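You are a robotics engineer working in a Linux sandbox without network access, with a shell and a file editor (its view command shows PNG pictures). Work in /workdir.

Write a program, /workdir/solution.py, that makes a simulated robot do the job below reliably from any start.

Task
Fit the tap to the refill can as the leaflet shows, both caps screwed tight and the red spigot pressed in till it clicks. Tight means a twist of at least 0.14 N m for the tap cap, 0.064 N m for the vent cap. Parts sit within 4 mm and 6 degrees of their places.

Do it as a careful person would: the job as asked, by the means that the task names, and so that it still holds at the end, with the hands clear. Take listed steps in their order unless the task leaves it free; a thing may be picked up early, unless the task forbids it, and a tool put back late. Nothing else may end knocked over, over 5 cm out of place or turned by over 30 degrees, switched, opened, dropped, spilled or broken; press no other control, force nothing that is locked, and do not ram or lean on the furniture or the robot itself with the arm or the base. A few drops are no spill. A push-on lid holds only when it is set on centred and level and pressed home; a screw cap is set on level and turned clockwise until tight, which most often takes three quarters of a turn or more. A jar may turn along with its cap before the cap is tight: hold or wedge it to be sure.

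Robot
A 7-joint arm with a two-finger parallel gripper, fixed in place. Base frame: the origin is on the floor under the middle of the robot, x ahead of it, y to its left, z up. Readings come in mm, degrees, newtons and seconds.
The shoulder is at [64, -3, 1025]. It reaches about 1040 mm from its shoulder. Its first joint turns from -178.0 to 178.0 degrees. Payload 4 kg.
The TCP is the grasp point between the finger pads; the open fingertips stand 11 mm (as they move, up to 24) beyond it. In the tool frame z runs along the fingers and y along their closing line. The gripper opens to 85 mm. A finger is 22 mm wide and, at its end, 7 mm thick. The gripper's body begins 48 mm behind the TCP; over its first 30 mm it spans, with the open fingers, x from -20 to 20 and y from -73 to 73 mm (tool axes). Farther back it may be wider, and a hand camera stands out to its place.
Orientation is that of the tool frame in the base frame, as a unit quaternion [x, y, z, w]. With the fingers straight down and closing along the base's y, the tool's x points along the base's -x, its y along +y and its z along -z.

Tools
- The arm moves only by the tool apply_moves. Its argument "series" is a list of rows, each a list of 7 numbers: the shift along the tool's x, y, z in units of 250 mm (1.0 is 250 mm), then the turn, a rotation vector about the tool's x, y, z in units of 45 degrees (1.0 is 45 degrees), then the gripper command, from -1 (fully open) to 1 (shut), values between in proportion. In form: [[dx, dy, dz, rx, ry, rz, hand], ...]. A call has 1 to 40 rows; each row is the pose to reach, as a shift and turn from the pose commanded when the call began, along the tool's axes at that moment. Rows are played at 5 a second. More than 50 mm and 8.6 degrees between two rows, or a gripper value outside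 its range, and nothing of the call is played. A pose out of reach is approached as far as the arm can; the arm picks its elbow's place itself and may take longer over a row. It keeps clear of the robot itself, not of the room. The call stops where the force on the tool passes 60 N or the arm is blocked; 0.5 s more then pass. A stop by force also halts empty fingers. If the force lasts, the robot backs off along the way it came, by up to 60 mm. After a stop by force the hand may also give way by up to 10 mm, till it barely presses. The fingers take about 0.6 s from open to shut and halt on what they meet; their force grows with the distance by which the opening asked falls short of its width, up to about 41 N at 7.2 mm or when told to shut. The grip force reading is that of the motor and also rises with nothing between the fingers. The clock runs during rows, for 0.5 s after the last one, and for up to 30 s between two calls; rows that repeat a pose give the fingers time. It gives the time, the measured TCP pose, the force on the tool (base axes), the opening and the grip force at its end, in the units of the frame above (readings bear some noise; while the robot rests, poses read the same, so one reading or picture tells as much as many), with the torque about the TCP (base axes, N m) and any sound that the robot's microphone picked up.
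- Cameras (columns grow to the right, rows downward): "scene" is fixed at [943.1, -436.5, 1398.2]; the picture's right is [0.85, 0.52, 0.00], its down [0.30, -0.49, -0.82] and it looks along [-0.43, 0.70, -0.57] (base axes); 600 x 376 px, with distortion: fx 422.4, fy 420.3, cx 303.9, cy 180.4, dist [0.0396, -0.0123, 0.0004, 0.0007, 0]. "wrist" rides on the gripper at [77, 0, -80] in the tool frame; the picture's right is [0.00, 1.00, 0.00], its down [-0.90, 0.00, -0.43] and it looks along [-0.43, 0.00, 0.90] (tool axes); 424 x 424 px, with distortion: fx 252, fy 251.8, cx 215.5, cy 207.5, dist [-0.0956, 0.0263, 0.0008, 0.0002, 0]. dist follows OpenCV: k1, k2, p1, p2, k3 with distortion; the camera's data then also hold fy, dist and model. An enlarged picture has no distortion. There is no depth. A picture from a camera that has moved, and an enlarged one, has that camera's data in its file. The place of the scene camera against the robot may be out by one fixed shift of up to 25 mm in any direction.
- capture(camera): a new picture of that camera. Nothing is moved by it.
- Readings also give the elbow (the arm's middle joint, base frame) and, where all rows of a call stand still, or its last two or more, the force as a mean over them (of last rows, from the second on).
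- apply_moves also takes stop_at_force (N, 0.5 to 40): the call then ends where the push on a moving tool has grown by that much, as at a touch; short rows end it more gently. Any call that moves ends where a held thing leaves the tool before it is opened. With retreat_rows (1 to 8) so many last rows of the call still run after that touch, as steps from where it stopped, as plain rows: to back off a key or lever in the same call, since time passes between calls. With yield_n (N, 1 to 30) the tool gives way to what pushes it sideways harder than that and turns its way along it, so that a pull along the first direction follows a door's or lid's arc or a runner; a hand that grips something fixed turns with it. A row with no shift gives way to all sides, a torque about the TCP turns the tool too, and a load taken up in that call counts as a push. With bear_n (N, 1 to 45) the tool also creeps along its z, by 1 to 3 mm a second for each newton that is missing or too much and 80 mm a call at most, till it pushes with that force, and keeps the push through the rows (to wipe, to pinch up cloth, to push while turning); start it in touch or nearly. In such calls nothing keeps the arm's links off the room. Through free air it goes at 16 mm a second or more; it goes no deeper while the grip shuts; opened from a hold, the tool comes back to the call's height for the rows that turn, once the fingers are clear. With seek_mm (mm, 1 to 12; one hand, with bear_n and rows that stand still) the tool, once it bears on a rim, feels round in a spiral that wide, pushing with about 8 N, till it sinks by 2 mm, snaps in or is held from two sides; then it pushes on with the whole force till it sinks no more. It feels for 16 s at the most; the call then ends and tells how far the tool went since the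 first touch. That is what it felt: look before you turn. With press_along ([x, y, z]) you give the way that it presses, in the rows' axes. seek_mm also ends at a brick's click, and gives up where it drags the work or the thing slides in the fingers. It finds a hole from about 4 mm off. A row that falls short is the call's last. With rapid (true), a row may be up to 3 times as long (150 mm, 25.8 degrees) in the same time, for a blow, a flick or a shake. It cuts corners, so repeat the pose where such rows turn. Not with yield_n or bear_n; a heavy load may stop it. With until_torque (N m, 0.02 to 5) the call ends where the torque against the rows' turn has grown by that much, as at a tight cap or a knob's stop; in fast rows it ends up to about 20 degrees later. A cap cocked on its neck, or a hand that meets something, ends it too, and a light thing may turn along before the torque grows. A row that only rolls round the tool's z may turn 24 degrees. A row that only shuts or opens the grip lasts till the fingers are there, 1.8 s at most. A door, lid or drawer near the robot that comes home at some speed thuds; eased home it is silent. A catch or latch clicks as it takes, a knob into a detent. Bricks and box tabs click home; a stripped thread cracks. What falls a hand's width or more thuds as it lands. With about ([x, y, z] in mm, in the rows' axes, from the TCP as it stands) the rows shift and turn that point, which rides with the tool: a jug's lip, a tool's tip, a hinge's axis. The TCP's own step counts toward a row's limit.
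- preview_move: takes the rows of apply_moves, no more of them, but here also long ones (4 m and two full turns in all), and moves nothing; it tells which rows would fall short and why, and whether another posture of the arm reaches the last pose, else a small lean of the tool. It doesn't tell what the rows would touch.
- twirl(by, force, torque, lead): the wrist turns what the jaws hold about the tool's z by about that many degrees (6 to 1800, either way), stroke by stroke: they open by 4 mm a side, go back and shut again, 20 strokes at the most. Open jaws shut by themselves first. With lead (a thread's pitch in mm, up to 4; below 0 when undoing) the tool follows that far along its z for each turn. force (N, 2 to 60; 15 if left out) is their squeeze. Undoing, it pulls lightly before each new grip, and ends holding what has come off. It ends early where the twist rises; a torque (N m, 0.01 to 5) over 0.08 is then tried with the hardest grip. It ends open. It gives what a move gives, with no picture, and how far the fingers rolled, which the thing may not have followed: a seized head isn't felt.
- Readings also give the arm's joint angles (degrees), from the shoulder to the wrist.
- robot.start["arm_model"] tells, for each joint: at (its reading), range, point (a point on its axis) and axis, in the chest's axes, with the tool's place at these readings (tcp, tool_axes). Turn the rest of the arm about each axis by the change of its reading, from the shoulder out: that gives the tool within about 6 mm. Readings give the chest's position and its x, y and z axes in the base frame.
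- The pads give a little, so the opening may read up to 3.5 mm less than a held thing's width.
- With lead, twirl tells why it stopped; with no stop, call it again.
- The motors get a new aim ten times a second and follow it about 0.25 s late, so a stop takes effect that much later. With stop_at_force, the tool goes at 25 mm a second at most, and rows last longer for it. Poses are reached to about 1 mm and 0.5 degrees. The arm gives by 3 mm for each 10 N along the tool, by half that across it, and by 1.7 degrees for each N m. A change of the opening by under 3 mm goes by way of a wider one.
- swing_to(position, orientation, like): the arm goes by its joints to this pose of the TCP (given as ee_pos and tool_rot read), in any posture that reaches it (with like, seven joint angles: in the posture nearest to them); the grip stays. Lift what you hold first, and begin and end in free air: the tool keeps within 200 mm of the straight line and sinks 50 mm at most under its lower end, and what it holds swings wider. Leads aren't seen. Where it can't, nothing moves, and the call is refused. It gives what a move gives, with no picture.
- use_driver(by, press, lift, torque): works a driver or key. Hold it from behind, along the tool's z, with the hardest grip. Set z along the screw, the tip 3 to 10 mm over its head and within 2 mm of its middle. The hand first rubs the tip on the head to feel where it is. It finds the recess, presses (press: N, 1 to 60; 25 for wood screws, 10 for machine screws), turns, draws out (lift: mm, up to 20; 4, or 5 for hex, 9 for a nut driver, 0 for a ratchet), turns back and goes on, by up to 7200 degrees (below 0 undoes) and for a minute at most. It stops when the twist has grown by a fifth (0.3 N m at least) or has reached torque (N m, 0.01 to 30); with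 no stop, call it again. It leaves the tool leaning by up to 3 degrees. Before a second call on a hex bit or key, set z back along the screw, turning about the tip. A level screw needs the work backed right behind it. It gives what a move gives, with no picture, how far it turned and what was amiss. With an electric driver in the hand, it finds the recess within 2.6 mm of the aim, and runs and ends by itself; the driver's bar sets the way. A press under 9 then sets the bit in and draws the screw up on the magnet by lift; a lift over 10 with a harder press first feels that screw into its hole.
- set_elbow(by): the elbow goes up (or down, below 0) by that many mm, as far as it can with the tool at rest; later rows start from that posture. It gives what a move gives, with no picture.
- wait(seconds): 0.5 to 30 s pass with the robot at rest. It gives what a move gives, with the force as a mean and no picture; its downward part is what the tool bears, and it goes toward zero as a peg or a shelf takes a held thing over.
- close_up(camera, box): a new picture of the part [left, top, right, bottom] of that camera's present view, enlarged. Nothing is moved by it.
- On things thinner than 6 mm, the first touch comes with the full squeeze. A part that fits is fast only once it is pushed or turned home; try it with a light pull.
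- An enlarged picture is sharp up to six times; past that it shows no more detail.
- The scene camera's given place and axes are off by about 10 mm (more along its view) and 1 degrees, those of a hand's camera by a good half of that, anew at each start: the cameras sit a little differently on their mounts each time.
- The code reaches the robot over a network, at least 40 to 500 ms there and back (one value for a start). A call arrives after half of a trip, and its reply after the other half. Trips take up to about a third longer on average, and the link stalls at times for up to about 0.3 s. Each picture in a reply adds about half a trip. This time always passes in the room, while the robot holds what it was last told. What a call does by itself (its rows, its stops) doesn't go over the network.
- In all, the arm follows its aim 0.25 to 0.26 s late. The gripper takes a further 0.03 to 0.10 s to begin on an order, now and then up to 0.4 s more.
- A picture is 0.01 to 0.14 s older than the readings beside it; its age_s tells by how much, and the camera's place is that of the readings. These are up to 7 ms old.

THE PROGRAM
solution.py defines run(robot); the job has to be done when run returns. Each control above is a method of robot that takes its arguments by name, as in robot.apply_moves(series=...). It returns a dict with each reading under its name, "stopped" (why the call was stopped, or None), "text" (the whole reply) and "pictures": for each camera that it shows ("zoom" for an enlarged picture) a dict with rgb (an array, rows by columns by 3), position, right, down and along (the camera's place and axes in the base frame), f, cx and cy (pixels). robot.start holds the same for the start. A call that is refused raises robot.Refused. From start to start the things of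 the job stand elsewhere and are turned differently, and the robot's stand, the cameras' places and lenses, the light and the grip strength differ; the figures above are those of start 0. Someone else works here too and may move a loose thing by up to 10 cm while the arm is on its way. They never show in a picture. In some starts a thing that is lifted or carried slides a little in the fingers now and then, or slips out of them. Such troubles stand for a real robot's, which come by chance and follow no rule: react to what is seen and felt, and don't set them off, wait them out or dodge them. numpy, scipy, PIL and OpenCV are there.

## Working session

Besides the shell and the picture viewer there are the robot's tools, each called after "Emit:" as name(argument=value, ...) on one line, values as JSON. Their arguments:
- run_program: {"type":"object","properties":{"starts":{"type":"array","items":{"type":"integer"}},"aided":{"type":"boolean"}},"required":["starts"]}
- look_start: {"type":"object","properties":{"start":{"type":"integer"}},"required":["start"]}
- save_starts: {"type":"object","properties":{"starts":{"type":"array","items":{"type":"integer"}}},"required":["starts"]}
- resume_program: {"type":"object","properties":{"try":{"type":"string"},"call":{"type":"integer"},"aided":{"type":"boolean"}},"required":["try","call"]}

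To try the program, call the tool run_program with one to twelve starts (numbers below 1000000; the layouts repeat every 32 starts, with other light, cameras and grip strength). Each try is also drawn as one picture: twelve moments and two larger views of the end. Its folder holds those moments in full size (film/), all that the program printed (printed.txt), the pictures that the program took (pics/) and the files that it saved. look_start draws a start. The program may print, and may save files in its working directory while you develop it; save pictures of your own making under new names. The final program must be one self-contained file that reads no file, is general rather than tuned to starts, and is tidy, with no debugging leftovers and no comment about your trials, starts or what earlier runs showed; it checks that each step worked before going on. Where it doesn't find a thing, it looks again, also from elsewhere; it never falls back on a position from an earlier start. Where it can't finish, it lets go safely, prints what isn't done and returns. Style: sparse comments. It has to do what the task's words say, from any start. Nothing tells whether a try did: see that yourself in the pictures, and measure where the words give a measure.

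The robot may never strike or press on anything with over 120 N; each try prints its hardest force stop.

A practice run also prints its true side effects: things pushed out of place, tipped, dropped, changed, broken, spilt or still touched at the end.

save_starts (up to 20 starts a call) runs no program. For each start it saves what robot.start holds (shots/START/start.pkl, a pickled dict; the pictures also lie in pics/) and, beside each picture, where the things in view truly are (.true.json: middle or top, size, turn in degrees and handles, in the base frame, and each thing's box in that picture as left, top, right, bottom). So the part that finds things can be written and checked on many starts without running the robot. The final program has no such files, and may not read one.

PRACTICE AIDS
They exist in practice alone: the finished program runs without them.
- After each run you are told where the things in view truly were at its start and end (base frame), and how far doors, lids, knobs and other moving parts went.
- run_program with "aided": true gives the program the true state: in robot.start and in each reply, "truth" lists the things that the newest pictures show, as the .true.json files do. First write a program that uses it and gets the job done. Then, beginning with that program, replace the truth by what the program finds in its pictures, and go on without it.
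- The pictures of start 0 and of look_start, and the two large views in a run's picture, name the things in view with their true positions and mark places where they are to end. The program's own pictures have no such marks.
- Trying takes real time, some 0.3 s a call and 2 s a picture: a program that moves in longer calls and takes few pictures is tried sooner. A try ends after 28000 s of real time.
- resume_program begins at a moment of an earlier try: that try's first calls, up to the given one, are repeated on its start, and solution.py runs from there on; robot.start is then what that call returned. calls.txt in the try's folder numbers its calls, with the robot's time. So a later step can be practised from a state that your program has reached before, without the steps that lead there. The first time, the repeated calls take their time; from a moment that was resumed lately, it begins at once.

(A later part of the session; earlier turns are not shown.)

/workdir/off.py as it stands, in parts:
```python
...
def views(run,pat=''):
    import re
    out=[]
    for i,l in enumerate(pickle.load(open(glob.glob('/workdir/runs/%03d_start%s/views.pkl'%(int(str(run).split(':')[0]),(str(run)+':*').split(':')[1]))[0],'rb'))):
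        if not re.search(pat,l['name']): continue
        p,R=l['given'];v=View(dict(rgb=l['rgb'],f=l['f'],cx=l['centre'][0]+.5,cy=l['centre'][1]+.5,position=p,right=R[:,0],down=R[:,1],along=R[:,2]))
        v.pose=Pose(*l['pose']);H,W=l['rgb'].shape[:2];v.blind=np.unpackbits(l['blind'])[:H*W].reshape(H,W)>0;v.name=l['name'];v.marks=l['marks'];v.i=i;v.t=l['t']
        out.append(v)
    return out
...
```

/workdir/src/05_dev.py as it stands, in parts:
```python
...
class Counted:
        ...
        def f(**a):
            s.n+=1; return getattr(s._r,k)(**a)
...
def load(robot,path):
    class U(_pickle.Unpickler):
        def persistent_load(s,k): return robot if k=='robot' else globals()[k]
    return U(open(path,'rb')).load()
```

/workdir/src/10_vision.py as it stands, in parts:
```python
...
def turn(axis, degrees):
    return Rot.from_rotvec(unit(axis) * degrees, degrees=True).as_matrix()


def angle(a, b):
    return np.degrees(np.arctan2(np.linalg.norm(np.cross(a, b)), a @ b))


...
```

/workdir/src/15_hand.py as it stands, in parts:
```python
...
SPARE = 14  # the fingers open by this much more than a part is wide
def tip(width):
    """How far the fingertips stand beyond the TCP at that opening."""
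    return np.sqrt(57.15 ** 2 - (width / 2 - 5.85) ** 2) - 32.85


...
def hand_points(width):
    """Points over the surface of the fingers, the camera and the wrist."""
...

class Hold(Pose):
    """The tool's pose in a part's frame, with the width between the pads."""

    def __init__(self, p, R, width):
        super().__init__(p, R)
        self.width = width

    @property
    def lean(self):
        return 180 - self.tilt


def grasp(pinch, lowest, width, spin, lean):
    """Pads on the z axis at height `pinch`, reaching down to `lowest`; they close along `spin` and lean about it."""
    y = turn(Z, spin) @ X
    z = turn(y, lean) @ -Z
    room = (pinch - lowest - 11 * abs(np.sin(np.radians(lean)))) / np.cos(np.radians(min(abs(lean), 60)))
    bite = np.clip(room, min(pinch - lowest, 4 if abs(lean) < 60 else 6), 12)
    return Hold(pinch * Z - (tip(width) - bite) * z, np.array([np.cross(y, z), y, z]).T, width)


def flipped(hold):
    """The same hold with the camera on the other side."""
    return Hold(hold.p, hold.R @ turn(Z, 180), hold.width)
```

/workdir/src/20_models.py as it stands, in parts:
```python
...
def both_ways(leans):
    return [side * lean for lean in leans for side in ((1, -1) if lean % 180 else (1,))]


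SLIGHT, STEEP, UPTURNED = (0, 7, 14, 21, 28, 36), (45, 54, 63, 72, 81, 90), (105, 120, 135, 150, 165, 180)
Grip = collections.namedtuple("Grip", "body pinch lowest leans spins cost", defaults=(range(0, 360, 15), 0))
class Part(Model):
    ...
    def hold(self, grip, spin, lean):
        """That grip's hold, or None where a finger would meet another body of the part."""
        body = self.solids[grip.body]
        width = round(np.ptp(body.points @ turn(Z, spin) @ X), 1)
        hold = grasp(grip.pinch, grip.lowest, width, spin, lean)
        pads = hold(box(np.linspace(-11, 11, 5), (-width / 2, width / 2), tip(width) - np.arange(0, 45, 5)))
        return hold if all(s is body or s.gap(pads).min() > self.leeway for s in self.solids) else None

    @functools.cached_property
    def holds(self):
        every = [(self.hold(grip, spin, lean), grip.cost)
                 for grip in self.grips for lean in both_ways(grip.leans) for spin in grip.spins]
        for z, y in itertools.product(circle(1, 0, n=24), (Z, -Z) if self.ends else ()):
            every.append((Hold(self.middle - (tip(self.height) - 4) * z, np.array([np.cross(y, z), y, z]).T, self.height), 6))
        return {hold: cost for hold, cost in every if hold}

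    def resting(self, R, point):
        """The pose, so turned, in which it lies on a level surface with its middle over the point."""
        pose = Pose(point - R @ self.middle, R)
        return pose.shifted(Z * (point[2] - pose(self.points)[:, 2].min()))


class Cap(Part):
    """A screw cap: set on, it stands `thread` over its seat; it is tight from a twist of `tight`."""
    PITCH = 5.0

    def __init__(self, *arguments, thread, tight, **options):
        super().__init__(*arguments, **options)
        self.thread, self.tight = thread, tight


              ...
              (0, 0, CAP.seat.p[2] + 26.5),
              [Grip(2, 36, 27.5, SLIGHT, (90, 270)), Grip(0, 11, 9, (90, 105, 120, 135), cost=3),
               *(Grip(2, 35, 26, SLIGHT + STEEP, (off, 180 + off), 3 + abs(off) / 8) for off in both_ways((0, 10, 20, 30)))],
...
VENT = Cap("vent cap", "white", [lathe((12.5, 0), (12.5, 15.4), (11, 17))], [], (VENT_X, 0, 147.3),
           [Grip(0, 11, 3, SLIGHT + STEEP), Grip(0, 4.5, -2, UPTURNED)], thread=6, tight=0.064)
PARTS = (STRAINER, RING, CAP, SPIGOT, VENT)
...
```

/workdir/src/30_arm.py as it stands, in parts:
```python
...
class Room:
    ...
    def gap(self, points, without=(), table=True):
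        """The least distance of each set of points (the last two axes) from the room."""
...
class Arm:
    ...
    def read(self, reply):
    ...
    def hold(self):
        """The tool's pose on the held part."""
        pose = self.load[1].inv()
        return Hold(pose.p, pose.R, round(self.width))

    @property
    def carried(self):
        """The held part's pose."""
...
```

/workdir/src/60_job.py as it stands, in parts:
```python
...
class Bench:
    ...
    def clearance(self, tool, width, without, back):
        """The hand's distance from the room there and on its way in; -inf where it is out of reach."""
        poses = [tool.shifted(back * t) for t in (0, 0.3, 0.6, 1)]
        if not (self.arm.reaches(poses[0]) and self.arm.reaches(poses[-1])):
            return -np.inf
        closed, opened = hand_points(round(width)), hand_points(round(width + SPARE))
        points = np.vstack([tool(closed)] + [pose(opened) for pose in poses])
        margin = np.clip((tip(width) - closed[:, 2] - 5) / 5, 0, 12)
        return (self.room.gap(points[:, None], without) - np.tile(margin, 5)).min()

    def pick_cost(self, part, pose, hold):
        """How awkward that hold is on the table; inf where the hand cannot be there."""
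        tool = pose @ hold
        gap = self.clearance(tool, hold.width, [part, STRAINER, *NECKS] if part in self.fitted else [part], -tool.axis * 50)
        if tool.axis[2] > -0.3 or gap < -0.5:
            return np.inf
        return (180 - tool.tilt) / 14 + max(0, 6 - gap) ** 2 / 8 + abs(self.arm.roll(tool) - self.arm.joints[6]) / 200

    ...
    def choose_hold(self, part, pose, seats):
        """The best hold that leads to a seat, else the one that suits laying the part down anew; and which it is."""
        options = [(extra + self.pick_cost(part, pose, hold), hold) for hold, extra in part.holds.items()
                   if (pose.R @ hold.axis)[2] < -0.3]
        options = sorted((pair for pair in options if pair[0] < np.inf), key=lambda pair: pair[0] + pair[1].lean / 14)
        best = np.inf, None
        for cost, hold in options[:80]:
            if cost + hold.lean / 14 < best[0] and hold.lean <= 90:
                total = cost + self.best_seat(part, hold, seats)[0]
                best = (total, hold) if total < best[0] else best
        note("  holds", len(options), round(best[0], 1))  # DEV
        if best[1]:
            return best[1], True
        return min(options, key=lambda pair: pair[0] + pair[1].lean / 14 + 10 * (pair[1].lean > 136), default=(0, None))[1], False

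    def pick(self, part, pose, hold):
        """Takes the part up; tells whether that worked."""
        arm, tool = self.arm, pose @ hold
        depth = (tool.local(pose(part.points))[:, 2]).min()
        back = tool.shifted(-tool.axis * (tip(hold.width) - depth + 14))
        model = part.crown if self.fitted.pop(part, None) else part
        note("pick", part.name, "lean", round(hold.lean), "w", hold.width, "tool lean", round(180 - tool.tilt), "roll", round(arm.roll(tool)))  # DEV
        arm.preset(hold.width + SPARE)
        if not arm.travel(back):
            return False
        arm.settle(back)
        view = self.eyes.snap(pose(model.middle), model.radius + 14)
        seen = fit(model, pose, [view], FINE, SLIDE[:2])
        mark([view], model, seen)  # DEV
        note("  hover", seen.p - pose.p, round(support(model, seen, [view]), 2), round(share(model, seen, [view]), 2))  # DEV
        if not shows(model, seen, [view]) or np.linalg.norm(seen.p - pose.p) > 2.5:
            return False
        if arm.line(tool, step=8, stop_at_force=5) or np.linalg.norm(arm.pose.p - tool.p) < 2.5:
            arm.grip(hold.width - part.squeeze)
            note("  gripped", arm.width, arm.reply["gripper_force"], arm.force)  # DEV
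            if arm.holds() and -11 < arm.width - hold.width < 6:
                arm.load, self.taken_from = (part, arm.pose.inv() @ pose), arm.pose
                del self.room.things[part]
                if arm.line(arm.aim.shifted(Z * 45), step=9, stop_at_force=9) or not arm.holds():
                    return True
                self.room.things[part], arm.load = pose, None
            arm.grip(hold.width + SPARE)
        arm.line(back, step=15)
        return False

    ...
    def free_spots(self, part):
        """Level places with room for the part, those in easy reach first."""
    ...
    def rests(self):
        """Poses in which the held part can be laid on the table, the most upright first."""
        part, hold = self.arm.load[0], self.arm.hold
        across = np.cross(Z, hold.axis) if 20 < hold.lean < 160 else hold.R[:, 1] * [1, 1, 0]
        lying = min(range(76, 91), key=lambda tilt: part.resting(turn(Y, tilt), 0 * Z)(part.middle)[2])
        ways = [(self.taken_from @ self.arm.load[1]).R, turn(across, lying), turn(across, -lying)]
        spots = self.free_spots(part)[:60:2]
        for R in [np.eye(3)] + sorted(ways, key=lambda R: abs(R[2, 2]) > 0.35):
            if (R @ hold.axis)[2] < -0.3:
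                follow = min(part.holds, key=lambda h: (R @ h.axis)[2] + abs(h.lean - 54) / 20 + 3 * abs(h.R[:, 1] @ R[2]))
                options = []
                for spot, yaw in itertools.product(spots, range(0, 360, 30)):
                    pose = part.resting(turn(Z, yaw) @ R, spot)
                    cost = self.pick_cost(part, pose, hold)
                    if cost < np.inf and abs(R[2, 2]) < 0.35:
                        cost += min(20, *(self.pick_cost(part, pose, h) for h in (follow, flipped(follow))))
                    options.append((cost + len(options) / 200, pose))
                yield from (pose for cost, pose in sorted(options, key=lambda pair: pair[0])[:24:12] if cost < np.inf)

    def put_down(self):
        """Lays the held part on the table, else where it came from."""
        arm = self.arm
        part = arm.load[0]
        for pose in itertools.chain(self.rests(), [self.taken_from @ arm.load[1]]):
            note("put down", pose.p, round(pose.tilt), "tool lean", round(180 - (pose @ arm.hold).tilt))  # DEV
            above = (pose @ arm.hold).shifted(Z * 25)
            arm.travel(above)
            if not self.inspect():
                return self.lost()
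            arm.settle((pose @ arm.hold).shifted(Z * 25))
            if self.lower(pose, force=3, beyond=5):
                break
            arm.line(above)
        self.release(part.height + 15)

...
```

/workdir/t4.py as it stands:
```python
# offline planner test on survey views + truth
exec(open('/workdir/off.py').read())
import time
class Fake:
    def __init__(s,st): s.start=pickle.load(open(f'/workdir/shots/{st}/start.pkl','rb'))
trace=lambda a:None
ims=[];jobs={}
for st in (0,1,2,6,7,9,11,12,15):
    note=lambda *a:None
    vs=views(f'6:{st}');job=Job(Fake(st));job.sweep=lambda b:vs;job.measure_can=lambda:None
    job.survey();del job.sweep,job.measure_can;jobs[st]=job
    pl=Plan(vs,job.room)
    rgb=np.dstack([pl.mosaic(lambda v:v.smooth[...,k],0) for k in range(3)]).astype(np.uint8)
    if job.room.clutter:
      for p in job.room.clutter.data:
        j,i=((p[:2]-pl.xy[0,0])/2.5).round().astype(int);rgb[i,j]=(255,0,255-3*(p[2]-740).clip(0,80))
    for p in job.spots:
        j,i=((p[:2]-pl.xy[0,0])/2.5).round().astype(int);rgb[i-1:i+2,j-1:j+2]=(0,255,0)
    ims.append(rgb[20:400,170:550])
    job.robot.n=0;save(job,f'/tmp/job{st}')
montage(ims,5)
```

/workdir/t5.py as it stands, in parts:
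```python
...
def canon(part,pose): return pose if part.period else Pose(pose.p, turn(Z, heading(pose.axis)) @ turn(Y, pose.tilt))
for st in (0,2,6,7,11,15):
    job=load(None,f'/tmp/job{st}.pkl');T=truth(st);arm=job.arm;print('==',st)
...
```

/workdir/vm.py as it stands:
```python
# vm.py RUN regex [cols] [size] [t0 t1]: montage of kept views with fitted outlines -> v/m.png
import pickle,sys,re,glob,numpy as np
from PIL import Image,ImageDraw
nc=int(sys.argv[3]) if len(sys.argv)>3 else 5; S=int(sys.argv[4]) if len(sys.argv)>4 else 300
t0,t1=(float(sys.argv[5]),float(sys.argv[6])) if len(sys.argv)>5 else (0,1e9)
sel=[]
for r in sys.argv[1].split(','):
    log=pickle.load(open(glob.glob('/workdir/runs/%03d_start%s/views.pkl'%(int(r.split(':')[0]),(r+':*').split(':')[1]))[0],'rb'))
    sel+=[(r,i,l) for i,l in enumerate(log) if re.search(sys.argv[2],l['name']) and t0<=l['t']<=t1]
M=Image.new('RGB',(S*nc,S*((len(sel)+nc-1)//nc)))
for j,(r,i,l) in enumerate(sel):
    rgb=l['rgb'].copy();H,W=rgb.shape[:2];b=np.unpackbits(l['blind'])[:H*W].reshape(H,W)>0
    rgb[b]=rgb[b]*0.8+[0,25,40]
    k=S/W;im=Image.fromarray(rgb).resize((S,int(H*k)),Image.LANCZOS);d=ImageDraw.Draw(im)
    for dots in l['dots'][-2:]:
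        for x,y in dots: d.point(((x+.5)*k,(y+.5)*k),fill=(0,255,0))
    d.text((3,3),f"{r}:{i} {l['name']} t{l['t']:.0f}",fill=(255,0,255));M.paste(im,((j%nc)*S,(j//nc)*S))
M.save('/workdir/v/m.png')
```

```bash
cd /workdir && python3 - <<'E'
s=open('/workdir/src/15_hand.py').read()
s=s.replace("4 if abs(lean) < 60 else 6","6 if 60 < abs(lean) < 120 else 4")
s=s.replace('''class Hold(Pose):''','''@functools.cache
def margins(width):
    """The room that each of the hand's points wants: none at the fingertips, more farther back."""
    return np.clip((tip(width) - hand_points(width)[:, 2] - 5) / 5, 0, 12)


class Hold(Pose):''')
s=s.replace('''        self.width = width

''','''        self.width = round(width)

''')
open('/workdir/src/15_hand.py','w').write(s)
s=open('/workdir/src/20_models.py').read()
s=s.replace("(105, 120, 135, 150, 165, 180)","(99, 108, 117, 126, 135, 144, 162, 180)").replace("(90, 105, 120, 135), cost=3","(90, 103, 116, 129), cost=3")
s=s.replace("Grip(0, 4.5, -2, UPTURNED)","Grip(0, 4.5, 0, UPTURNED)")
s=s.replace("width = round(np.ptp(body.points @ turn(Z, spin) @ X), 1)","width = np.ptp(body.points @ turn(Z, spin) @ X)")
s+=''
s=s.replace('''

class Cap(Part):''','''
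    @functools.cached_property
    def lying_tilt(self):
        return min(range(76, 91), key=lambda tilt: self.resting(turn(Y, tilt), 0 * Z)(self.middle)[2])

    def ways_to_lay(self, hold):
        """The turns, upright or lying, in which a table under the part leaves room for the hand."""
        across = np.cross(Z, hold.axis) if 20 < hold.lean < 160 else hold.R[:, 1] * [1, 1, 0]
        return [R for R in (turn(across, tilt) for tilt in both_ways((0, self.lying_tilt)))
                if ((self.resting(R, 0 * Z) @ hold)(hand_points(hold.width))[:, 2] - margins(hold.width)).min() > -0.5]


class Cap(Part):''')
open('/workdir/src/20_models.py','w').write(s)
s=open('/workdir/src/60_job.py').read()
s=s.replace('''        closed, opened = hand_points(round(width)), hand_points(round(width + SPARE))
        points = np.vstack([tool(closed)] + [pose(opened) for pose in poses])
        margin = np.clip((tip(width) - closed[:, 2] - 5) / 5, 0, 12)
        return (self.room.gap(points[:, None], without) - np.tile(margin, 5)).min()
''','''        points = np.vstack([tool(hand_points(width))] + [pose(hand_points(width + SPARE)) for pose in poses])
        return (self.room.gap(points[:, None], without) - np.tile(margins(width), 5)).min()
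''')
a=s.index("        return min(options, key=lambda pair: pair[0] + pair[1].lean / 14 + 10");b=s.index("    def pick(self")
s=s[:a]+'''
        def outlook(pair):
            return pair[0] + min([angle(R[2], Z) / 9 for R in part.ways_to_lay(pair[1])], default=25)

        return min(options, key=outlook, default=(0, None))[1], False

'''+s[b:]
a=s.index("        across = np.cross(Z, hold.axis)");b=s.index("    def put_down(self)")
s=s[:a]+'''        spots = self.free_spots(part)[:60:2]
        ways = [(self.taken_from @ self.arm.load[1]).R, *part.ways_to_lay(hold)]
        for R in sorted(ways, key=lambda R: (angle(R[2], Z) > 3) + (abs(angle(R[2], Z) - 85) > 15 and angle(R[2], Z) > 3)):
            follow = min(part.holds, key=lambda h: (R @ h.axis)[2] + abs(h.lean - 54) / 20 + 3 * abs(h.R[:, 1] @ R[2]))
            options = []
            for spot, yaw in itertools.product(spots, range(0, 360, 30)):
                pose = part.resting(turn(Z, yaw) @ R, spot)
                cost = self.pick_cost(part, pose, hold)
                if cost < np.inf and abs(R[2, 2]) < 0.35:
                    cost += min(20, *(self.pick_cost(part, pose, h) for h in (follow, flipped(follow))))
                options.append((cost + len(options) / 200, pose))
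            yield from (pose for cost, pose in sorted(options, key=lambda pair: pair[0])[:24:12] if cost < np.inf)

'''+s[b:]
s=s.replace("for R in sorted(ways, key=lambda R: (angle(R[2], Z) > 3) + (abs(angle(R[2], Z) - 85) > 15 and angle(R[2], Z) > 3)):","for R in sorted(ways, key=lambda R: 0 if R[2, 2] > 0.9999 else 1 if abs(R[2, 2]) < 0.35 else 2):")
open('/workdir/src/60_job.py','w').write(s)
s=open('/workdir/src/30_arm.py').read()
s=s.replace("round(self.width))\n\n    @property\n    def carried","self.width)\n\n    @property\n    def carried")
open('/workdir/src/30_arm.py','w').write(s)
E
sed -i 's/for st in (0,2,6,7,11,15)/for st in (0,7)/' t5.py; python3 t5.py && ./build.sh
```

```text
== 0
   strain lean 0 w 47 True seat 0 1s | 54!(1s) 99>54!(3s) 81!(0s)
   sealin lean 0 w 46 True seat 0 1s |
   tap ca lean 0 w 56 True seat 1 2s | turns [(0, 260), (0, 295)] | 72!(0s) 45!(1s) 54!(1s)
   spigot lean 0 w 7 True seat 3 1s | 81!(1s) 81!(1s) 103>54!(3s)
   vent c lean 0 w 25 True seat 1 3s | turns [(0, 120), (0, 120)] | 54!(1s) 81!(1s) 144>54!(2s)
== 7
   strain lean 14 w 47 True seat 1 1s | 81!(0s) 54!(1s) 108>54!(2s)
   sealin lean 14 w 46 True seat 1 1s |
   tap ca lean 14 w 56 True seat 4 1s | turns [(21, 110), (21, 95)] | 45!(0s) 36!(1s) 45!(0s)
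   spigot lean 21 w 7 True seat 4 1s | X(0s) 81!(0s) 72!(1s)
   vent c lean 0 w 25 True seat 1 2s | turns [(0, 120), (0, 120)] | 90>72!(2s) 54!(0s) 144>72!(2s)
```

Emit:
run_program(starts=[11,7,6])

```text
start 11: the program ran to its end; ended at 954 s after 463 calls; force stops 0; side effects: none; picture: runs/018_start11/film.png
truly, at the start (base frame, mm): refill can middle [409.0, 548.0, 823.0], turned 31.0 degrees; strainer cup middle [559.0, 404.0, 761.0], turned -31.0 degrees; sealing ring middle [603.0, 238.0, 764.0], turned -45.0 degrees; tap cap middle [830.0, 201.0, 765.0], turned 132.0 degrees; tap spigot middle [710.0, 99.0, 761.0], turned 68.0 degrees; vent cap middle [778.0, 316.0, 752.0], turned -42.0 degrees
truly, at the end (base frame, mm): refill can middle [409.0, 550.0, 823.0], turned 29.0 degrees; tap cap middle [354.0, 515.0, 918.0], turned 27.0 degrees; tap spigot middle [353.0, 518.0, 941.0], turned -150.0 degrees; vent cap middle [435.0, 564.0, 896.0], turned -29.0 degrees
The tap is fitted.

start 7: the program ran to its end; ended at 793 s after 457 calls; force stops 0; side effects: none; picture: runs/018_start7/film.png
truly, at the start (base frame, mm): refill can middle [513.0, 503.0, 823.0], turned -124.0 degrees; strainer cup middle [485.0, 306.0, 761.0], turned 148.0 degrees; sealing ring middle [638.0, 192.0, 764.0], turned -48.0 degrees; tap cap middle [656.0, 371.0, 765.0], turned -85.0 degrees; tap spigot middle [707.0, 144.0, 771.0], turned -23.0 degrees; vent cap middle [750.0, 70.0, 748.0], turned -54.0 degrees
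truly, at the end (base frame, mm): refill can middle [512.0, 506.0, 823.0], turned -126.0 degrees; tap cap middle [547.0, 561.0, 918.0], turned -127.0 degrees; tap spigot middle [550.0, 559.0, 941.0], turned 54.0 degrees; vent cap middle [495.0, 482.0, 896.0], turned -83.0 degrees
The tap is fitted.

start 6: the program ran to its end; ended at 805 s after 410 calls; force stops 0; side effects: none; picture: runs/018_start6/film.png
truly, at the start (base frame, mm): refill can middle [494.0, 482.0, 823.0], turned -9.0 degrees; strainer cup middle [820.0, 188.0, 761.0], turned -69.0 degrees; sealing ring middle [639.0, 274.0, 764.0], turned -45.0 degrees; tap cap middle [687.0, 407.0, 772.0], turned 71.0 degrees; tap spigot middle [622.0, 197.0, 761.0], turned -11.0 degrees; vent cap middle [733.0, 165.0, 752.0], turned -135.0 degrees
truly, at the end (base frame, mm): refill can middle [495.0, 483.0, 823.0], turned -10.0 degrees; tap cap middle [431.0, 491.0, 918.0], turned -9.0 degrees; tap spigot middle [431.0, 494.0, 941.0], turned -9.0 degrees; vent cap middle [525.0, 478.0, 896.0], turned -72.0 degrees
The tap is fitted.
```

```bash
cd /workdir && cp solution.py good_018.py && grep -v -E "travel [0-9]|SAVED|candidate|out of reach, approached as far as the arm can': 'row 1'" runs/018_start11/notes.txt | sed 's/  */ /g' | cut -c1-150
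```

```text
[33] CAL 2094 1903 [ 0.74 7. -10.52 -4.23 -8.85 11.37] [0.07 0.17 0.16 0.14 0.07 0.11]
[33] can [353.22 514.51 739.75] 31.5 overlap 0.88
[33] leaflet 249 [750.81 363.88 739.75] -45.1 30.0 392 229
[33] board 0.29 [673.43 252.52 739.75] 134.8
[66] can [353.31 514.75 739.31] 31.43 sup [0.91, 0.79, 0.98]
[79] recognise strainer [558.77 404.7 760.29] tilt 0.4 yaw 1 sup 0.98 ov 0.97 sh 0.98
[79] holds 179 0.1
[79] pick strainer lean 0 w 47 tool lean 0 roll 62
[89] hover [-0.11 0.22 0. ] 0.0 0.0
[103] recognise strainer [580.75 455.86 565.26] tilt 109.3 yaw 16 sup 0.21 ov 0.25 sh 0.34
[143] recognise strainer [564.41 471.73 760.39] tilt 0.5 yaw -6 sup 0.97 ov 0.87 sh 0.88
[143] holds 121 0.1
[143] pick strainer lean 0 w 47 tool lean 1 roll 21
[153] hover [0.38 0.09 0. ] 0.99 0.76
[157] gripped 46.6 17.5 [ 0.21 0.08 -0.18]
[159] in hand [-0.74 1.51 0.78] [-0.13 -1.16 2.3 ] 0.86 0.89 0.94 46.6
[166] in hand [ 0.69 -0.02 -0.25] [-0.14 1.51 -1.71] 0.98 0.86 0.72 46.6
[166] target [-0.07 0.07 0. ] -0.4 0.88 0.9
[173] lowered [-0.38 1.08 3.14] 1.5 [ 0.7 -1. 1. ] False
[187] examine strainer [ -0.26 0. 131.33] tilt 0.4 yaw -0.4 1.0 0.96
[204] recognise sealing ring [603.32 238.63 763.38] tilt 1.1 yaw 4 sup 0.97 ov 0.76 sh 0.97
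[204] holds 237 2.3
[204] pick sealing ring lean 0 w 46 tool lean 1 roll 122
[213] hover [-0.31 -0.03 0. ] 1.0 0.98
[218] gripped 46.1 21.6 [ 0. -0.02 0.16]
[220] in hand [-0.41 -0.2 0.62] [-0.53 -2.26 0.66] 0.8 0.83 0.95 46.1
[225] !! ['travel', 'hover'] stopped in row 17: the held thing left the tool; the commanded pose is now the measured on {'heard': 'thud'}
[251] recognise sealing ring [508.07 471.1 741.56] tilt 0.5 yaw 1 sup 0.96 ov 0.73 sh 0.99
[251] holds 1 8.7
[251] pick sealing ring lean 4 w 46 tool lean 4 roll -57
[262] hover [ 0.48 -0.26 0. ] 0.96 0.99
[266] gripped 46.1 21.3 [-0.1 -0.07 0.3 ]
[269] in hand [-0.95 0.96 -0.22] [ 2.33 -1.4 -0.29] 1.0 0.88 0.96 46.1
[278] in hand [ 0.15 0.01 -0.11] [ 0.09 -0.05 1.21] 0.95 0.85 0.98 46.1
[278] target [ 0.02 -0.21 0. ] 0.0 0.0 0.9
[290] can [353.58 514.85 739.35] 31.23 sup [0.69, 0.96, 0.94]
[297] in hand [-0.11 0.01 -0. ] [-0.25 -0.04 0.06] 0.99 0.86 0.97 46.1
[297] target [1.58 1.76 0. ] 0.0 0.77 0.42
[301] in hand [ 0.02 0. -0. ] [ 0. -0.11 0.83] 0.88 0.83 0.96 46.1
[301] target [-0.04 0.39 0. ] 0.0 0.67 0.54
[306] lowered [0.3 0.56 0.12] 0.4 [ 1. -0.1 0.6] False
[322] examine sealing ring [ -0.09 -0.13 171.05] tilt 5.8 yaw 148.3 1.0 0.95
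[332] centred 46.0 [-1.73 -2.23 2.22]
[340] patted [ 0.18 -0.2 0.05] [ 0.7 -0.6 -0.1]
[354] examine sealing ring [ -2.07 -0.51 169.14] tilt 0.8 yaw 151.1 1.0 0.96
[371] recognise tap cap [826.95 198.67 764. ] tilt 0.2 yaw 132 sup 0.66 ov 0.97 sh 0.98
[371] holds 28 2.9
[371] pick tap cap lean 14 w 56 tool lean 14 roll 159
[383] hover [-0.08 -0.39 0. ] 0.8 0.98
[388] gripped 56.0 36.6 [0.06 0.11 0.08]
[391] in hand [-0.11 0.56 -0.43] [ 0.12 0.45 -1.12] 0.93 0.81 0.98 56.0
[402] in hand [ 0.2 -0.01 -0.31] [0.14 0.09 1.27] 0.95 0.84 0.89 56.0
[402] target [-1.19 -2.45 0. ] 0.16 0.95 0.95
[404] in hand [ 0.21 -0. -0.08] [0.02 0.12 0.36] 1.0 0.8 0.89 56.0
[404] target [-0.07 0.07 0. ] -0.11 0.93 0.96
[410] lowered [0.12 0.37 0.38] 0.3 [-0.2 0.3 0.5] False
[424] rolled 210 of 210 [ -0.57 -0.09 160.9 ] yaw 180 T -0.01 [-2.7 -1.8 6.3] 56.0 J [ 20.1 -145.9] 
[442] target [-0.88 0.22 0. ] 0.13 1.0 0.92
[442] regrip lean 0 [-0. 0. 0.51] 1.7 0.95 0.9
[468] rolled 265 of 265 [ 0.14 -0.84 157.6 ] yaw -84 T 0.04 [-0.4 -1.4 8.4] 56.0 J [ 27.4 -143.6] 
[486] target [ 0.52 -0.07 0. ] -0.22 1.0 0.95
[486] regrip lean 0 [-0. 0. -0.59] -0.7 0.77 0.93
[511] rolled 231 of 231 [ -0.4 -0.18 153.7 ] yaw 45 T -0.05 [-1.7 -0.8 8.3] 54.6 J [ 19.7 -82.1] 
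[514] rolled 36 of 36 [ -0.33 -0.03 153.2 ] yaw 9 T 0.02 [-1.3 -2.5 11.7] 54.6 J [ 27.7 -114.3] 
[514] target [-0.42 -0.3 0. ] 0.07 0.95 0.9
[516] !! ['roll_cap', 'drive'] stopped in row 4: the torque grew by the amount asked; the commanded pose is now the measu 
[516] rolled 7 of 30 [ -0.23 -0.12 153.1 ] yaw 2 T -0.21 [-2.3 -2. 0.7] 54.6 J [ 29.1 -120.4] STOP
[517] rolled 2 of 3 [ -0.17 0.24 153. ] yaw 0 T 0.28 [-4.3 -5.3 16.7] 54.6 J [ 29.3 -121.7] 
[519] rolled 3 of 3 [ 0.83 1.33 152.7 ] yaw -2 T 0.78 [-2.3 -2.8 19.6] 54.6 J [ 30. -124.2] 
[520] rolled 3 of 3 [ 1.59 2.43 152.5 ] yaw -5 T 0.8 [-4.3 -2.6 17.9] 54.6 J [ 30.6 -126.9] 
[520] TURNED 748.6929772126557
[537] can [352.86 517.68 739.48] 29.0 sup [0.9, 0.83, 0.78]
[551] examine tap cap [ 0.18 -0.32 152.63] tilt 0.4 yaw -2.1 0.75 0.83
[569] recognise spigot [709.92 99.2 760.1 ] tilt 0.1 yaw 68 sup 0.96 ov 0.97 sh 0.98
[569] holds 110 2.7
[569] pick spigot lean 0 w 7 tool lean 0 roll 59
[582] hover [0.39 0.04 0. ] 0.96 0.48
[586] gripped 8.2 37.0 [ 0.03 -0.2 -0.13]
[589] in hand [-0.41 -0.55 -0.13] [-0.08 0.84 0.63] 1.0 1.0 0.62 8.2
[600] in hand [ 0.2 -0.25 -0.1 ] [-0.45 0.61 1.09] 1.0 1.0 0.84 8.2
[600] target [-0.59 0.12 0. ] 0.0 0.75 0.93
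[606] !! ['line', 'lower'] stopped in row 14: the force on the tool changed by as much as was asked; the commanded po {'heard': 'snap'}
[606] lowered [0.39 0.1 0.53] 1.3 [ 1.5 -1.3 -1.7] False
[608] press 15 [-0.26 -0.02 0.43] [-0.31 -4.98 12.08] snap
[625] examine spigot [ 0.16 -0.33 180.04] tilt 0.4 yaw -179.4 0.97 0.96
[642] hollow -0.49 0.29
[642] hollow -0.39 0.13
[642] recognise vent cap [778.64 316.52 752.24] tilt 88.3 yaw 80 sup 0.87 ov 0.85 sh 0.99
[642] holds 4 inf
[642] pick vent cap lean 108 w 25 tool lean 20 roll 34
[654] hover [-0.04 -0.54 0. ] 1.0 0.94
[658] gripped 24.8 36.0 [0.22 0.18 0. ]
[661] in hand [-0.38 0.4 -0.41] [ 0.23 -1.29 1.26] 1.0 1.0 0.91 24.8
[661] put down [541.49 312.54 751.98] 90 tool lean 20
[669] in hand [ 0.13 -0.01 -0.2 ] [ 1.55 -0.19 0.45] 1.0 1.0 1.0 24.8
[677] lowered [ 0.09 -0.16 -1.21] 0.6 [ 0.4 -0.2 -0.1] False
[691] hollow 0.27 0.03
[691] hollow -0.52 0.48
[691] hollow -0.26 0.58
[691] recognise vent cap [535.61 319.01 752.98] tilt 89.8 yaw -5 sup 0.93 ov 0.85 sh 0.87
[691] holds 38 10.7
[691] pick vent cap lean 54 w 25 tool lean 36 roll 49
[703] hover [-1.29 0.17 0. ] 1.0 0.92
[708] gripped 24.3 36.1 [ 0.01 -0.16 0.02]
[711] in hand [ 0.07 1.45 -0.02] [-0.46 -0.3 -1.19] 1.0 1.0 0.85 24.3
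[722] in hand [-4.69 0. 1.62] [-3.55 -3.48 1.79] 1.0 1.0 0.88 24.3
[722] target [ 1.82 -0.55 0. ] 0.57 1.0 0.69
[727] in hand [-0.05 -0. 0.08] [0.02 0.42 0.3 ] 1.0 1.0 0.87 24.3
[727] target [-1.57 -0.46 0. ] 0.06 0.0 0.69
[738] can [353.1 517.38 739.63] 29.33 sup [0.82, 0.89, 0.78]
[746] in hand [-1.87 0.02 -0.29] [-0.13 -0.71 0.19] 1.0 1.0 0.9 24.3
[746] target [-0.22 -0.59 0. ] 0.2 0.0 0.67
[748] in hand [-0.04 -0.01 0.11] [ 0.12 -1.07 -0.1 ] 1.0 1.0 0.89 24.3
[748] target [ 0.03 -0.49 0. ] 0.22 0.0 0.68
[754] in hand [ 0.01 0.04 -0. ] [-1.85 -0.56 0.65] 1.0 1.0 0.79 24.3
[754] target [0.6 0. 0. ] 0.2 0.86 0.57
[758] lowered [0.28 0.52 0.85] 0.7 [1. 2.3 1.5] False
[772] target [-0.67 0.02 0. ] 0.18 0.76 0.62
[772] regrip lean 7 [ 0. 0. -1.25] 0.5 1.0 0.85
[784] rolled 105 of 105 [ 94.81 -0.64 151.67] yaw -2 T -0.02 [ 1. -2.1 7.4] 24.8 J [ 21.3 -74.1] 
[797] target [ 0.09 -0.58 0. ] 0.13 0.81 0.63
[797] regrip lean 7 [0. 0. 0.16] -2.1 1.0 0.85
[812] rolled 105 of 105 [ 94.65 0.03 150.32] yaw -109 T 0.01 [-2.2 -2.2 6.2] 24.6 J [ 23.7 -75.5] 
[825] target [0.1 0.64 0. ] -0.12 0.82 0.64
[825] regrip lean 7 [0. 0. 0.54] -13.2 1.0 0.84
[837] rolled 105 of 105 [ 94.68 -0.69 149.29] yaw 133 T -0.0 [ 1.3 -4.4 8.8] 24.9 J [ 27.7 -73.9] 
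[850] target [-0.14 0.03 0. ] 0.05 0.81 0.63
[850] regrip lean 7 [0. 0. 0.36] -0.6 1.0 0.84
[862] rolled 97 of 97 [ 94.97 -0.91 148.26] yaw 35 T 0.02 [-1.9 -1.4 7.1] 25.0 J [ 29.2 -63.1] 
[864] rolled 10 of 10 [ 94.96 -0.97 148.16] yaw 25 T -0.03 [-2.6 -1.3 12. ] 25.0 J [ 30.8 -73.2] 
[864] target [-0.54 0.15 0. ] -0.96 0.86 0.72
[877] target [0.68 0.71 0. ] 0.21 0.77 0.65
[877] regrip lean 0 [0. 0. 0.59] -5.0 0.63 0.79
[884] rolled 5 of 5 [ 95.01 0.02 148.65] yaw 16 T 0.02 [ 0.9 -1.3 10.6] 24.9 J [ 9.3 32.5] 
[884] target [-0.58 0.06 0. ] 0.35 0.72 0.71
[896] target [ 0.42 -1.07 0. ] 0.55 0.89 0.65
[896] regrip lean 7 [ 0. 0. -0.33] 8.8 1.0 0.84
[908] !! ['roll_cap', 'drive'] stopped in row 8: the torque grew by the amount asked; the commanded pose is now the measu 
[908] rolled 27 of 36 [ 95.76 0.11 147.94] yaw -3 T -0.06 [0.1 0.5 0.9] 24.9 J [13.9 3.5] STOP
[910] rolled 2 of 2 [ 95.79 0.14 147.95] yaw -4 T 0.03 [-1.2 -2.1 6.8] 24.5 J [14.2 1.8] 
[911] rolled 2 of 2 [ 95.89 0.09 147.85] yaw -6 T 0.21 [-2. -2. 6.9] 24.5 J [14.8 -0.3] 
[913] rolled 2 of 2 [ 96.25 0.12 147.76] yaw -8 T 0.16 [-1.2 -3. 8.6] 24.5 J [15.4 -2.4] 
[913] TURNED 454.25099141828724
[926] can [352.71 518.21 739.32] 29.36 sup [0.88, 0.9, 0.83]
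[944] examine vent cap [ 94.78 -0.19 147.71] tilt 0.3 yaw 2.3 0.97 0.83
```

View /workdir/runs/018_start11/film.png

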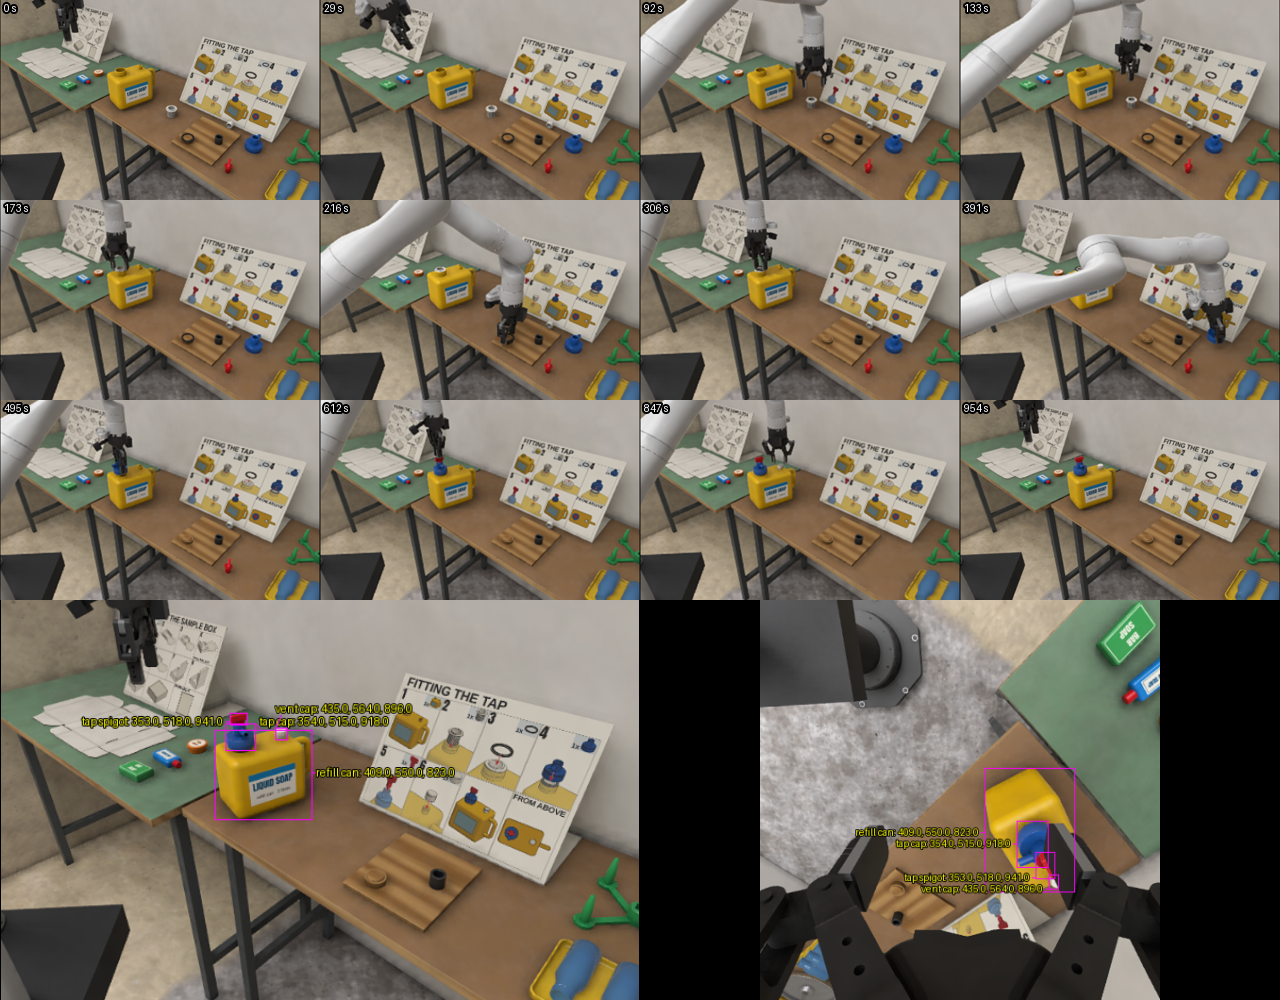

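```bash
cd /workdir && python3 vm.py 18:11 'sight_can' 6 310
```

```text
(no output)
```

View /workdir/v/m.png

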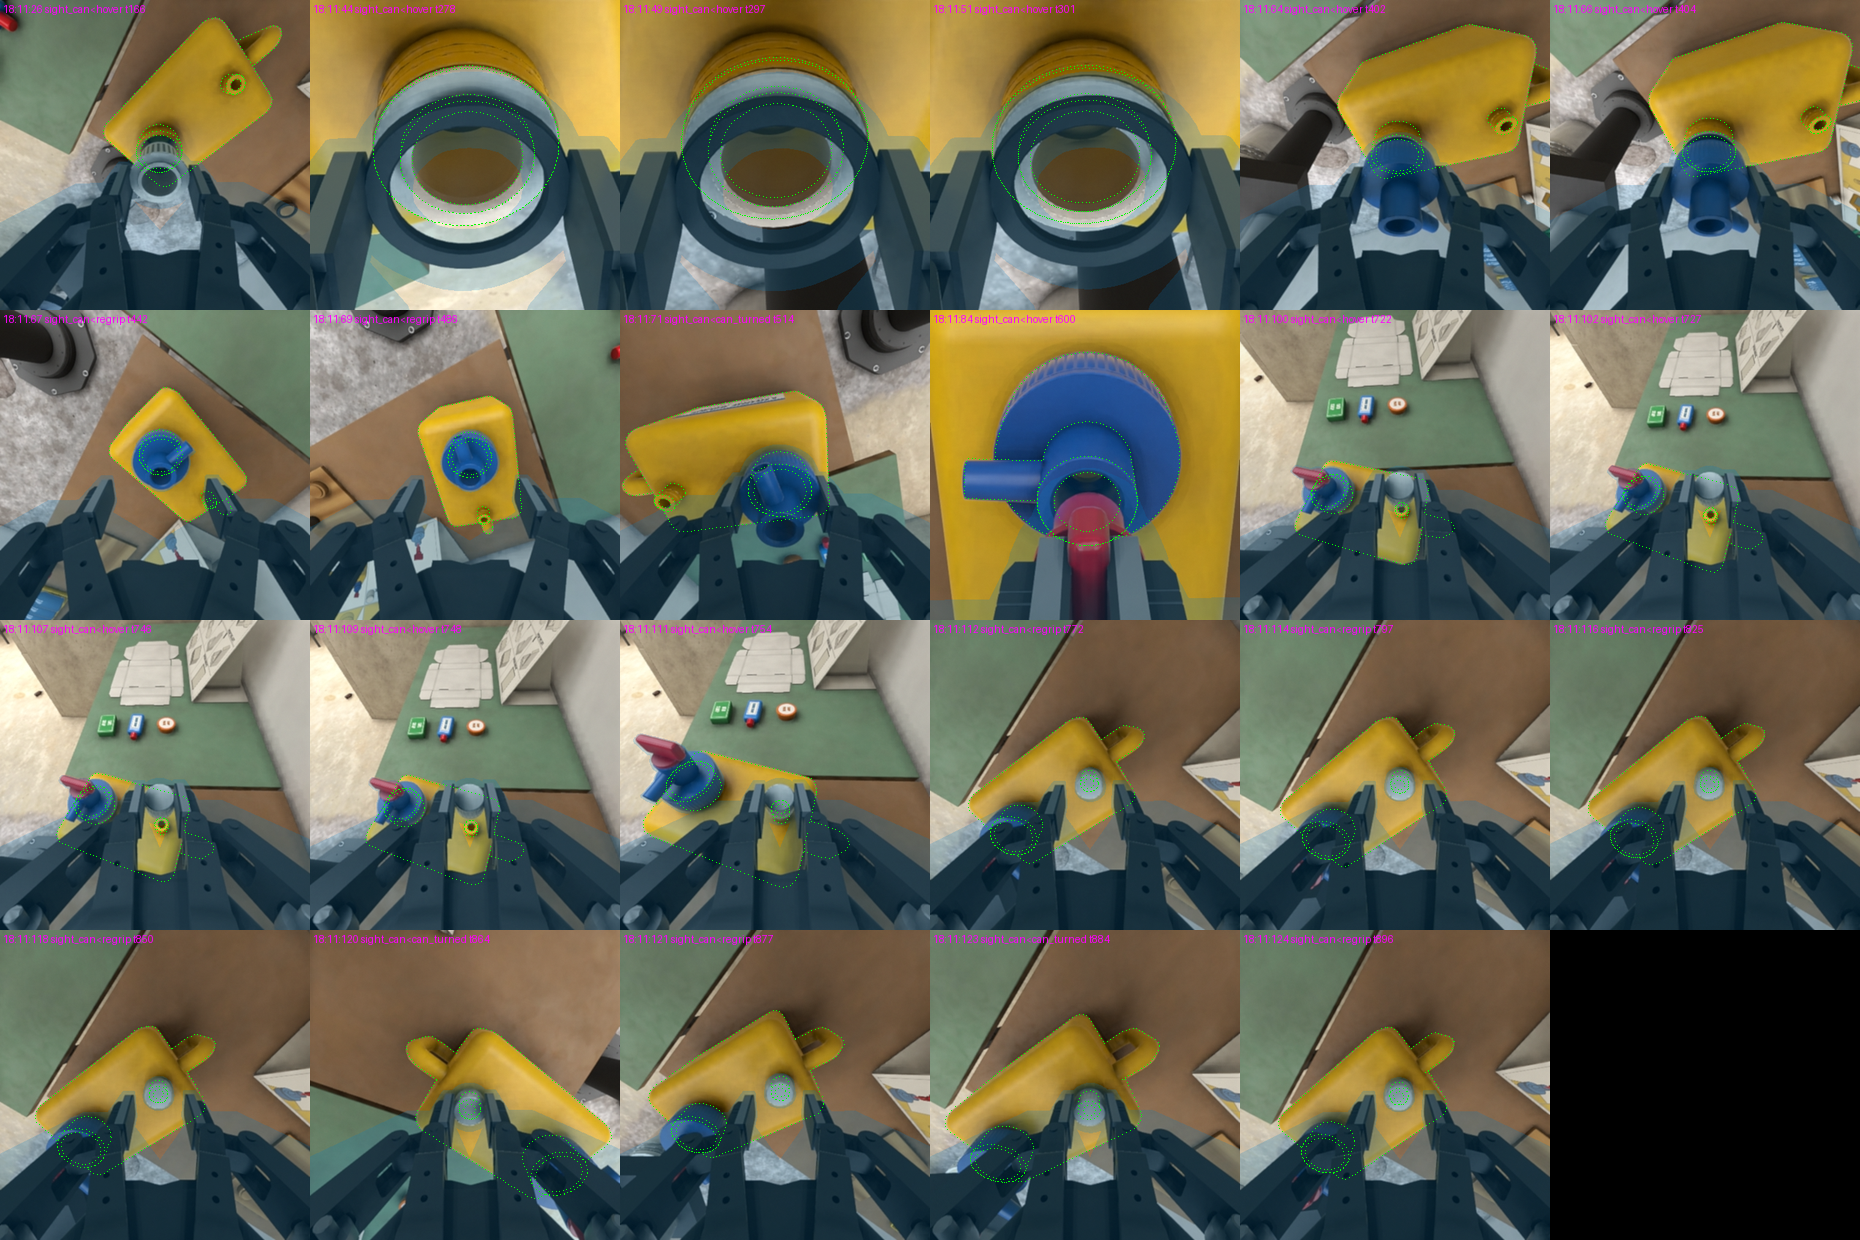

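```bash
cd /workdir && cat > sm.py <<'E'
# sm.py RUN[:START].. : compact anomaly summary
import sys,glob,re
for a in sys.argv[1:]:
  for d in sorted(glob.glob('runs/%03d_start%s'%(int(a.split(':')[0]),(a+':*').split(':')[1]))):
    out=[];T=[];ncan=0;nre=0
    for l in open(d+'/notes.txt'):
        l=re.sub(r' +',' ',l.strip());t,_,b=l.partition(' ');w=b.split();f=lambda s:[float(x) for x in re.findall(r'-?\d+\.?\d*(?:e-?\d+)?',s)];n=f(b)
        if w[0]=='!!':
            if "'row 1'" in b and 'travel' in b and 'look' in b or "'row 1'" in b and w[1]=="['pick'," or 'torque grew' in b and 'heard' not in b: continue
            if "'row 1'" in b and 'stopped' not in b: continue
            out.append(t+re.sub(r"stopped in |; the comm[^{]*|the force on the tool changed by as much as was asked|['\"]",'',b)[2:110])
        elif w[0]=='recognise' and (n[-3]<0.7 or n[-5]>8): out.append(f'{t}rec {w[1]} tilt {n[-5]} sup {n[-3]} ov {n[-2]}')
        elif w[0]=='pick' and (n[0]>0 or n[2]>3): out.append(f'{t}pick {w[1]} {n[0]:.0f}/{n[2]:.0f}')
        elif w[0]=='hover' and (n[3]<0.6 or n[4]<0.45 or max(map(abs,n[:2]))>1.5): out.append(t+b)
        elif w[0]=='in' and (n[7]<0.6 or max(map(abs,n[:3]))>2.5 or max(map(abs,n[3:6]))>5): out.append(t+b)
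        elif w[0]=='target' and (n[4]<0.55 or max(map(abs,n[:3]))>1.6 or abs(n[3])>1.5): out.append(t+b)
        elif w[0]=='lowered' and (abs(n[2])>4 or 'True' in b): out.append(t+b)
        elif w[0]=='regrip':
            nre+=1
            if n[5]<0.6 or abs(n[3])>1.5: out.append(t+b)
        elif w[0]=='travel' and n[1]<-3: out.append(t+b)
        elif w[0]=='examine': out.append(t+'ex '+w[1][:4]+' %.1f,%.1f,%.1f t%.0f'%tuple(n[:4])+(' y%.0f'%n[4] if w[1] in('tap','spigot') else '')+(' s%.2f'%n[5] if n[5]<0.7 else ''))
        elif w[0]=='rolled':
            if n[1]<4: T.append(n[6])
            elif n[0]<n[1]-6 and 'STOP' not in b: out.append(t+b[:20])
        elif w[0]=='TURNED': out.append(f'TURNED {n[0]:.0f} T{T} regrips {nre}');T=[];nre=0
        elif w[0]=='can' and 'sup' in b and min(n[4:])<0.65: out.append(t+b)
        elif w[0] in('put','centred'): out.append(t+b[:12])
    print(d[5:],t,open(d+'/printed.txt').read().strip()[-200:],'\n  ',' | '.join(out),T or '')
E
python3 sm.py 18:7 18:6
```

```text
018_start7 [780] The tap is fitted. 
   [68]pick strainer 14/14 | [112]ex stra 0.8,0.8,131.6 t0 | [123]centred 47.5 | [137]ex stra 0.9,0.4,131.4 t0 | [151]pick sealing 14/13 | [175]lowered [-0.11 -0.25 -0.13] 1.2 [0. 0. 2.3] True | [190]ex seal 2.5,0.6,169.2 t1 | [202]pick tap 14/15 | [222]put down [36 | [251]pick tap 14/14 | [262]hover [1.02 2.82 0. ] 0.09 0.0 | [275]pick tap 14/14 | TURNED 755 T[0.43, 0.32, -0.06, 0.15, 0.38, 0.65] regrips 9 | [549]ex tap 0.1,0.0,152.6 t0 y-2 | [562]pick spigot 21/21 | [592] [fit_spigot, run] {heard: snap} | [608]ex spig 0.1,-0.3,179.3 t1 y180 | TURNED 466 T[0.1, 0.03, 0.06, 0.28, 0.26] regrips 4 | [780]ex vent 94.8,0.3,147.6 t0 
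018_start6 [802] The tap is fitted. 
   [76]pick strainer 14/14 | [120]ex stra -1.5,-1.2,131.2 t0 | [134]centred 47.1 | [150]ex stra 0.8,1.0,130.8 t0 | [179]hover [-0.98 -0.06 0. ] 0.52 0.84 | [185]in hand [-0.02 0.54 0.57] [-6.1 1.3 -0.86] 0.38 0.69 0.92 46.8 | [191]in hand [-0.27 0.39 -0.43] [-5.94 -2.69 -0.06] 0.97 0.86 0.97 46.8 | [197]lowered [-0.74 0.35 -1.57] 0.7 [-0.1 -1.1 2.3] True | [210]ex seal 1.5,0.6,168.9 t1 | [224]rec tap tilt 13.6 sup 0.72 ov 0.94 | [224]pick tap 7/18 | [263]hover [-1.13 0.21 0. ] 0.06 0.0 | [275]rec tap tilt 97.7 sup 0.2 ov 0.15 | [327]pick tap 14/14 | [350]travel 16 -5.6 [429.14 489.89 949.91] -127 | [381]target [-0.01 2. 0. ] -0.47 0.83 0.92 | [479]target [-0.01 0.28 0. ] 0.0 0.5 0.87 | TURNED 754 T[0.38, 0.61] regrips 3 | [509]ex tap 0.2,0.4,152.4 t0 y1 | [554] [line, lower] row 14: {heard: snap} | [569]ex spig 0.3,-0.1,179.6 t0 y1 | [583]rec vent tilt 89.6 sup 0.85 ov 0.83 | [583]pick vent 90/0 | [599]put down [54 | [626]rec vent tilt 88.9 sup 0.9 ov 0.75 | [626]pick vent 72/17 | [656]target [0.48 1.72 0. ] -0.18 0.72 0.94 | [662]lowered [-1.3 -1.31 8.13] 0.5 [0.2 0. 1.6] False | [680]target [ 0. -1.98 0. ] 0.53 0.77 0.93 | [680]regrip lean 0 [-0. -0. -9.47] 5.9 0.94 0.8 | TURNED 448 T[0.21, 0.17] regrips 5 | [802]ex vent 94.7,0.3,147.3 t1 
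```

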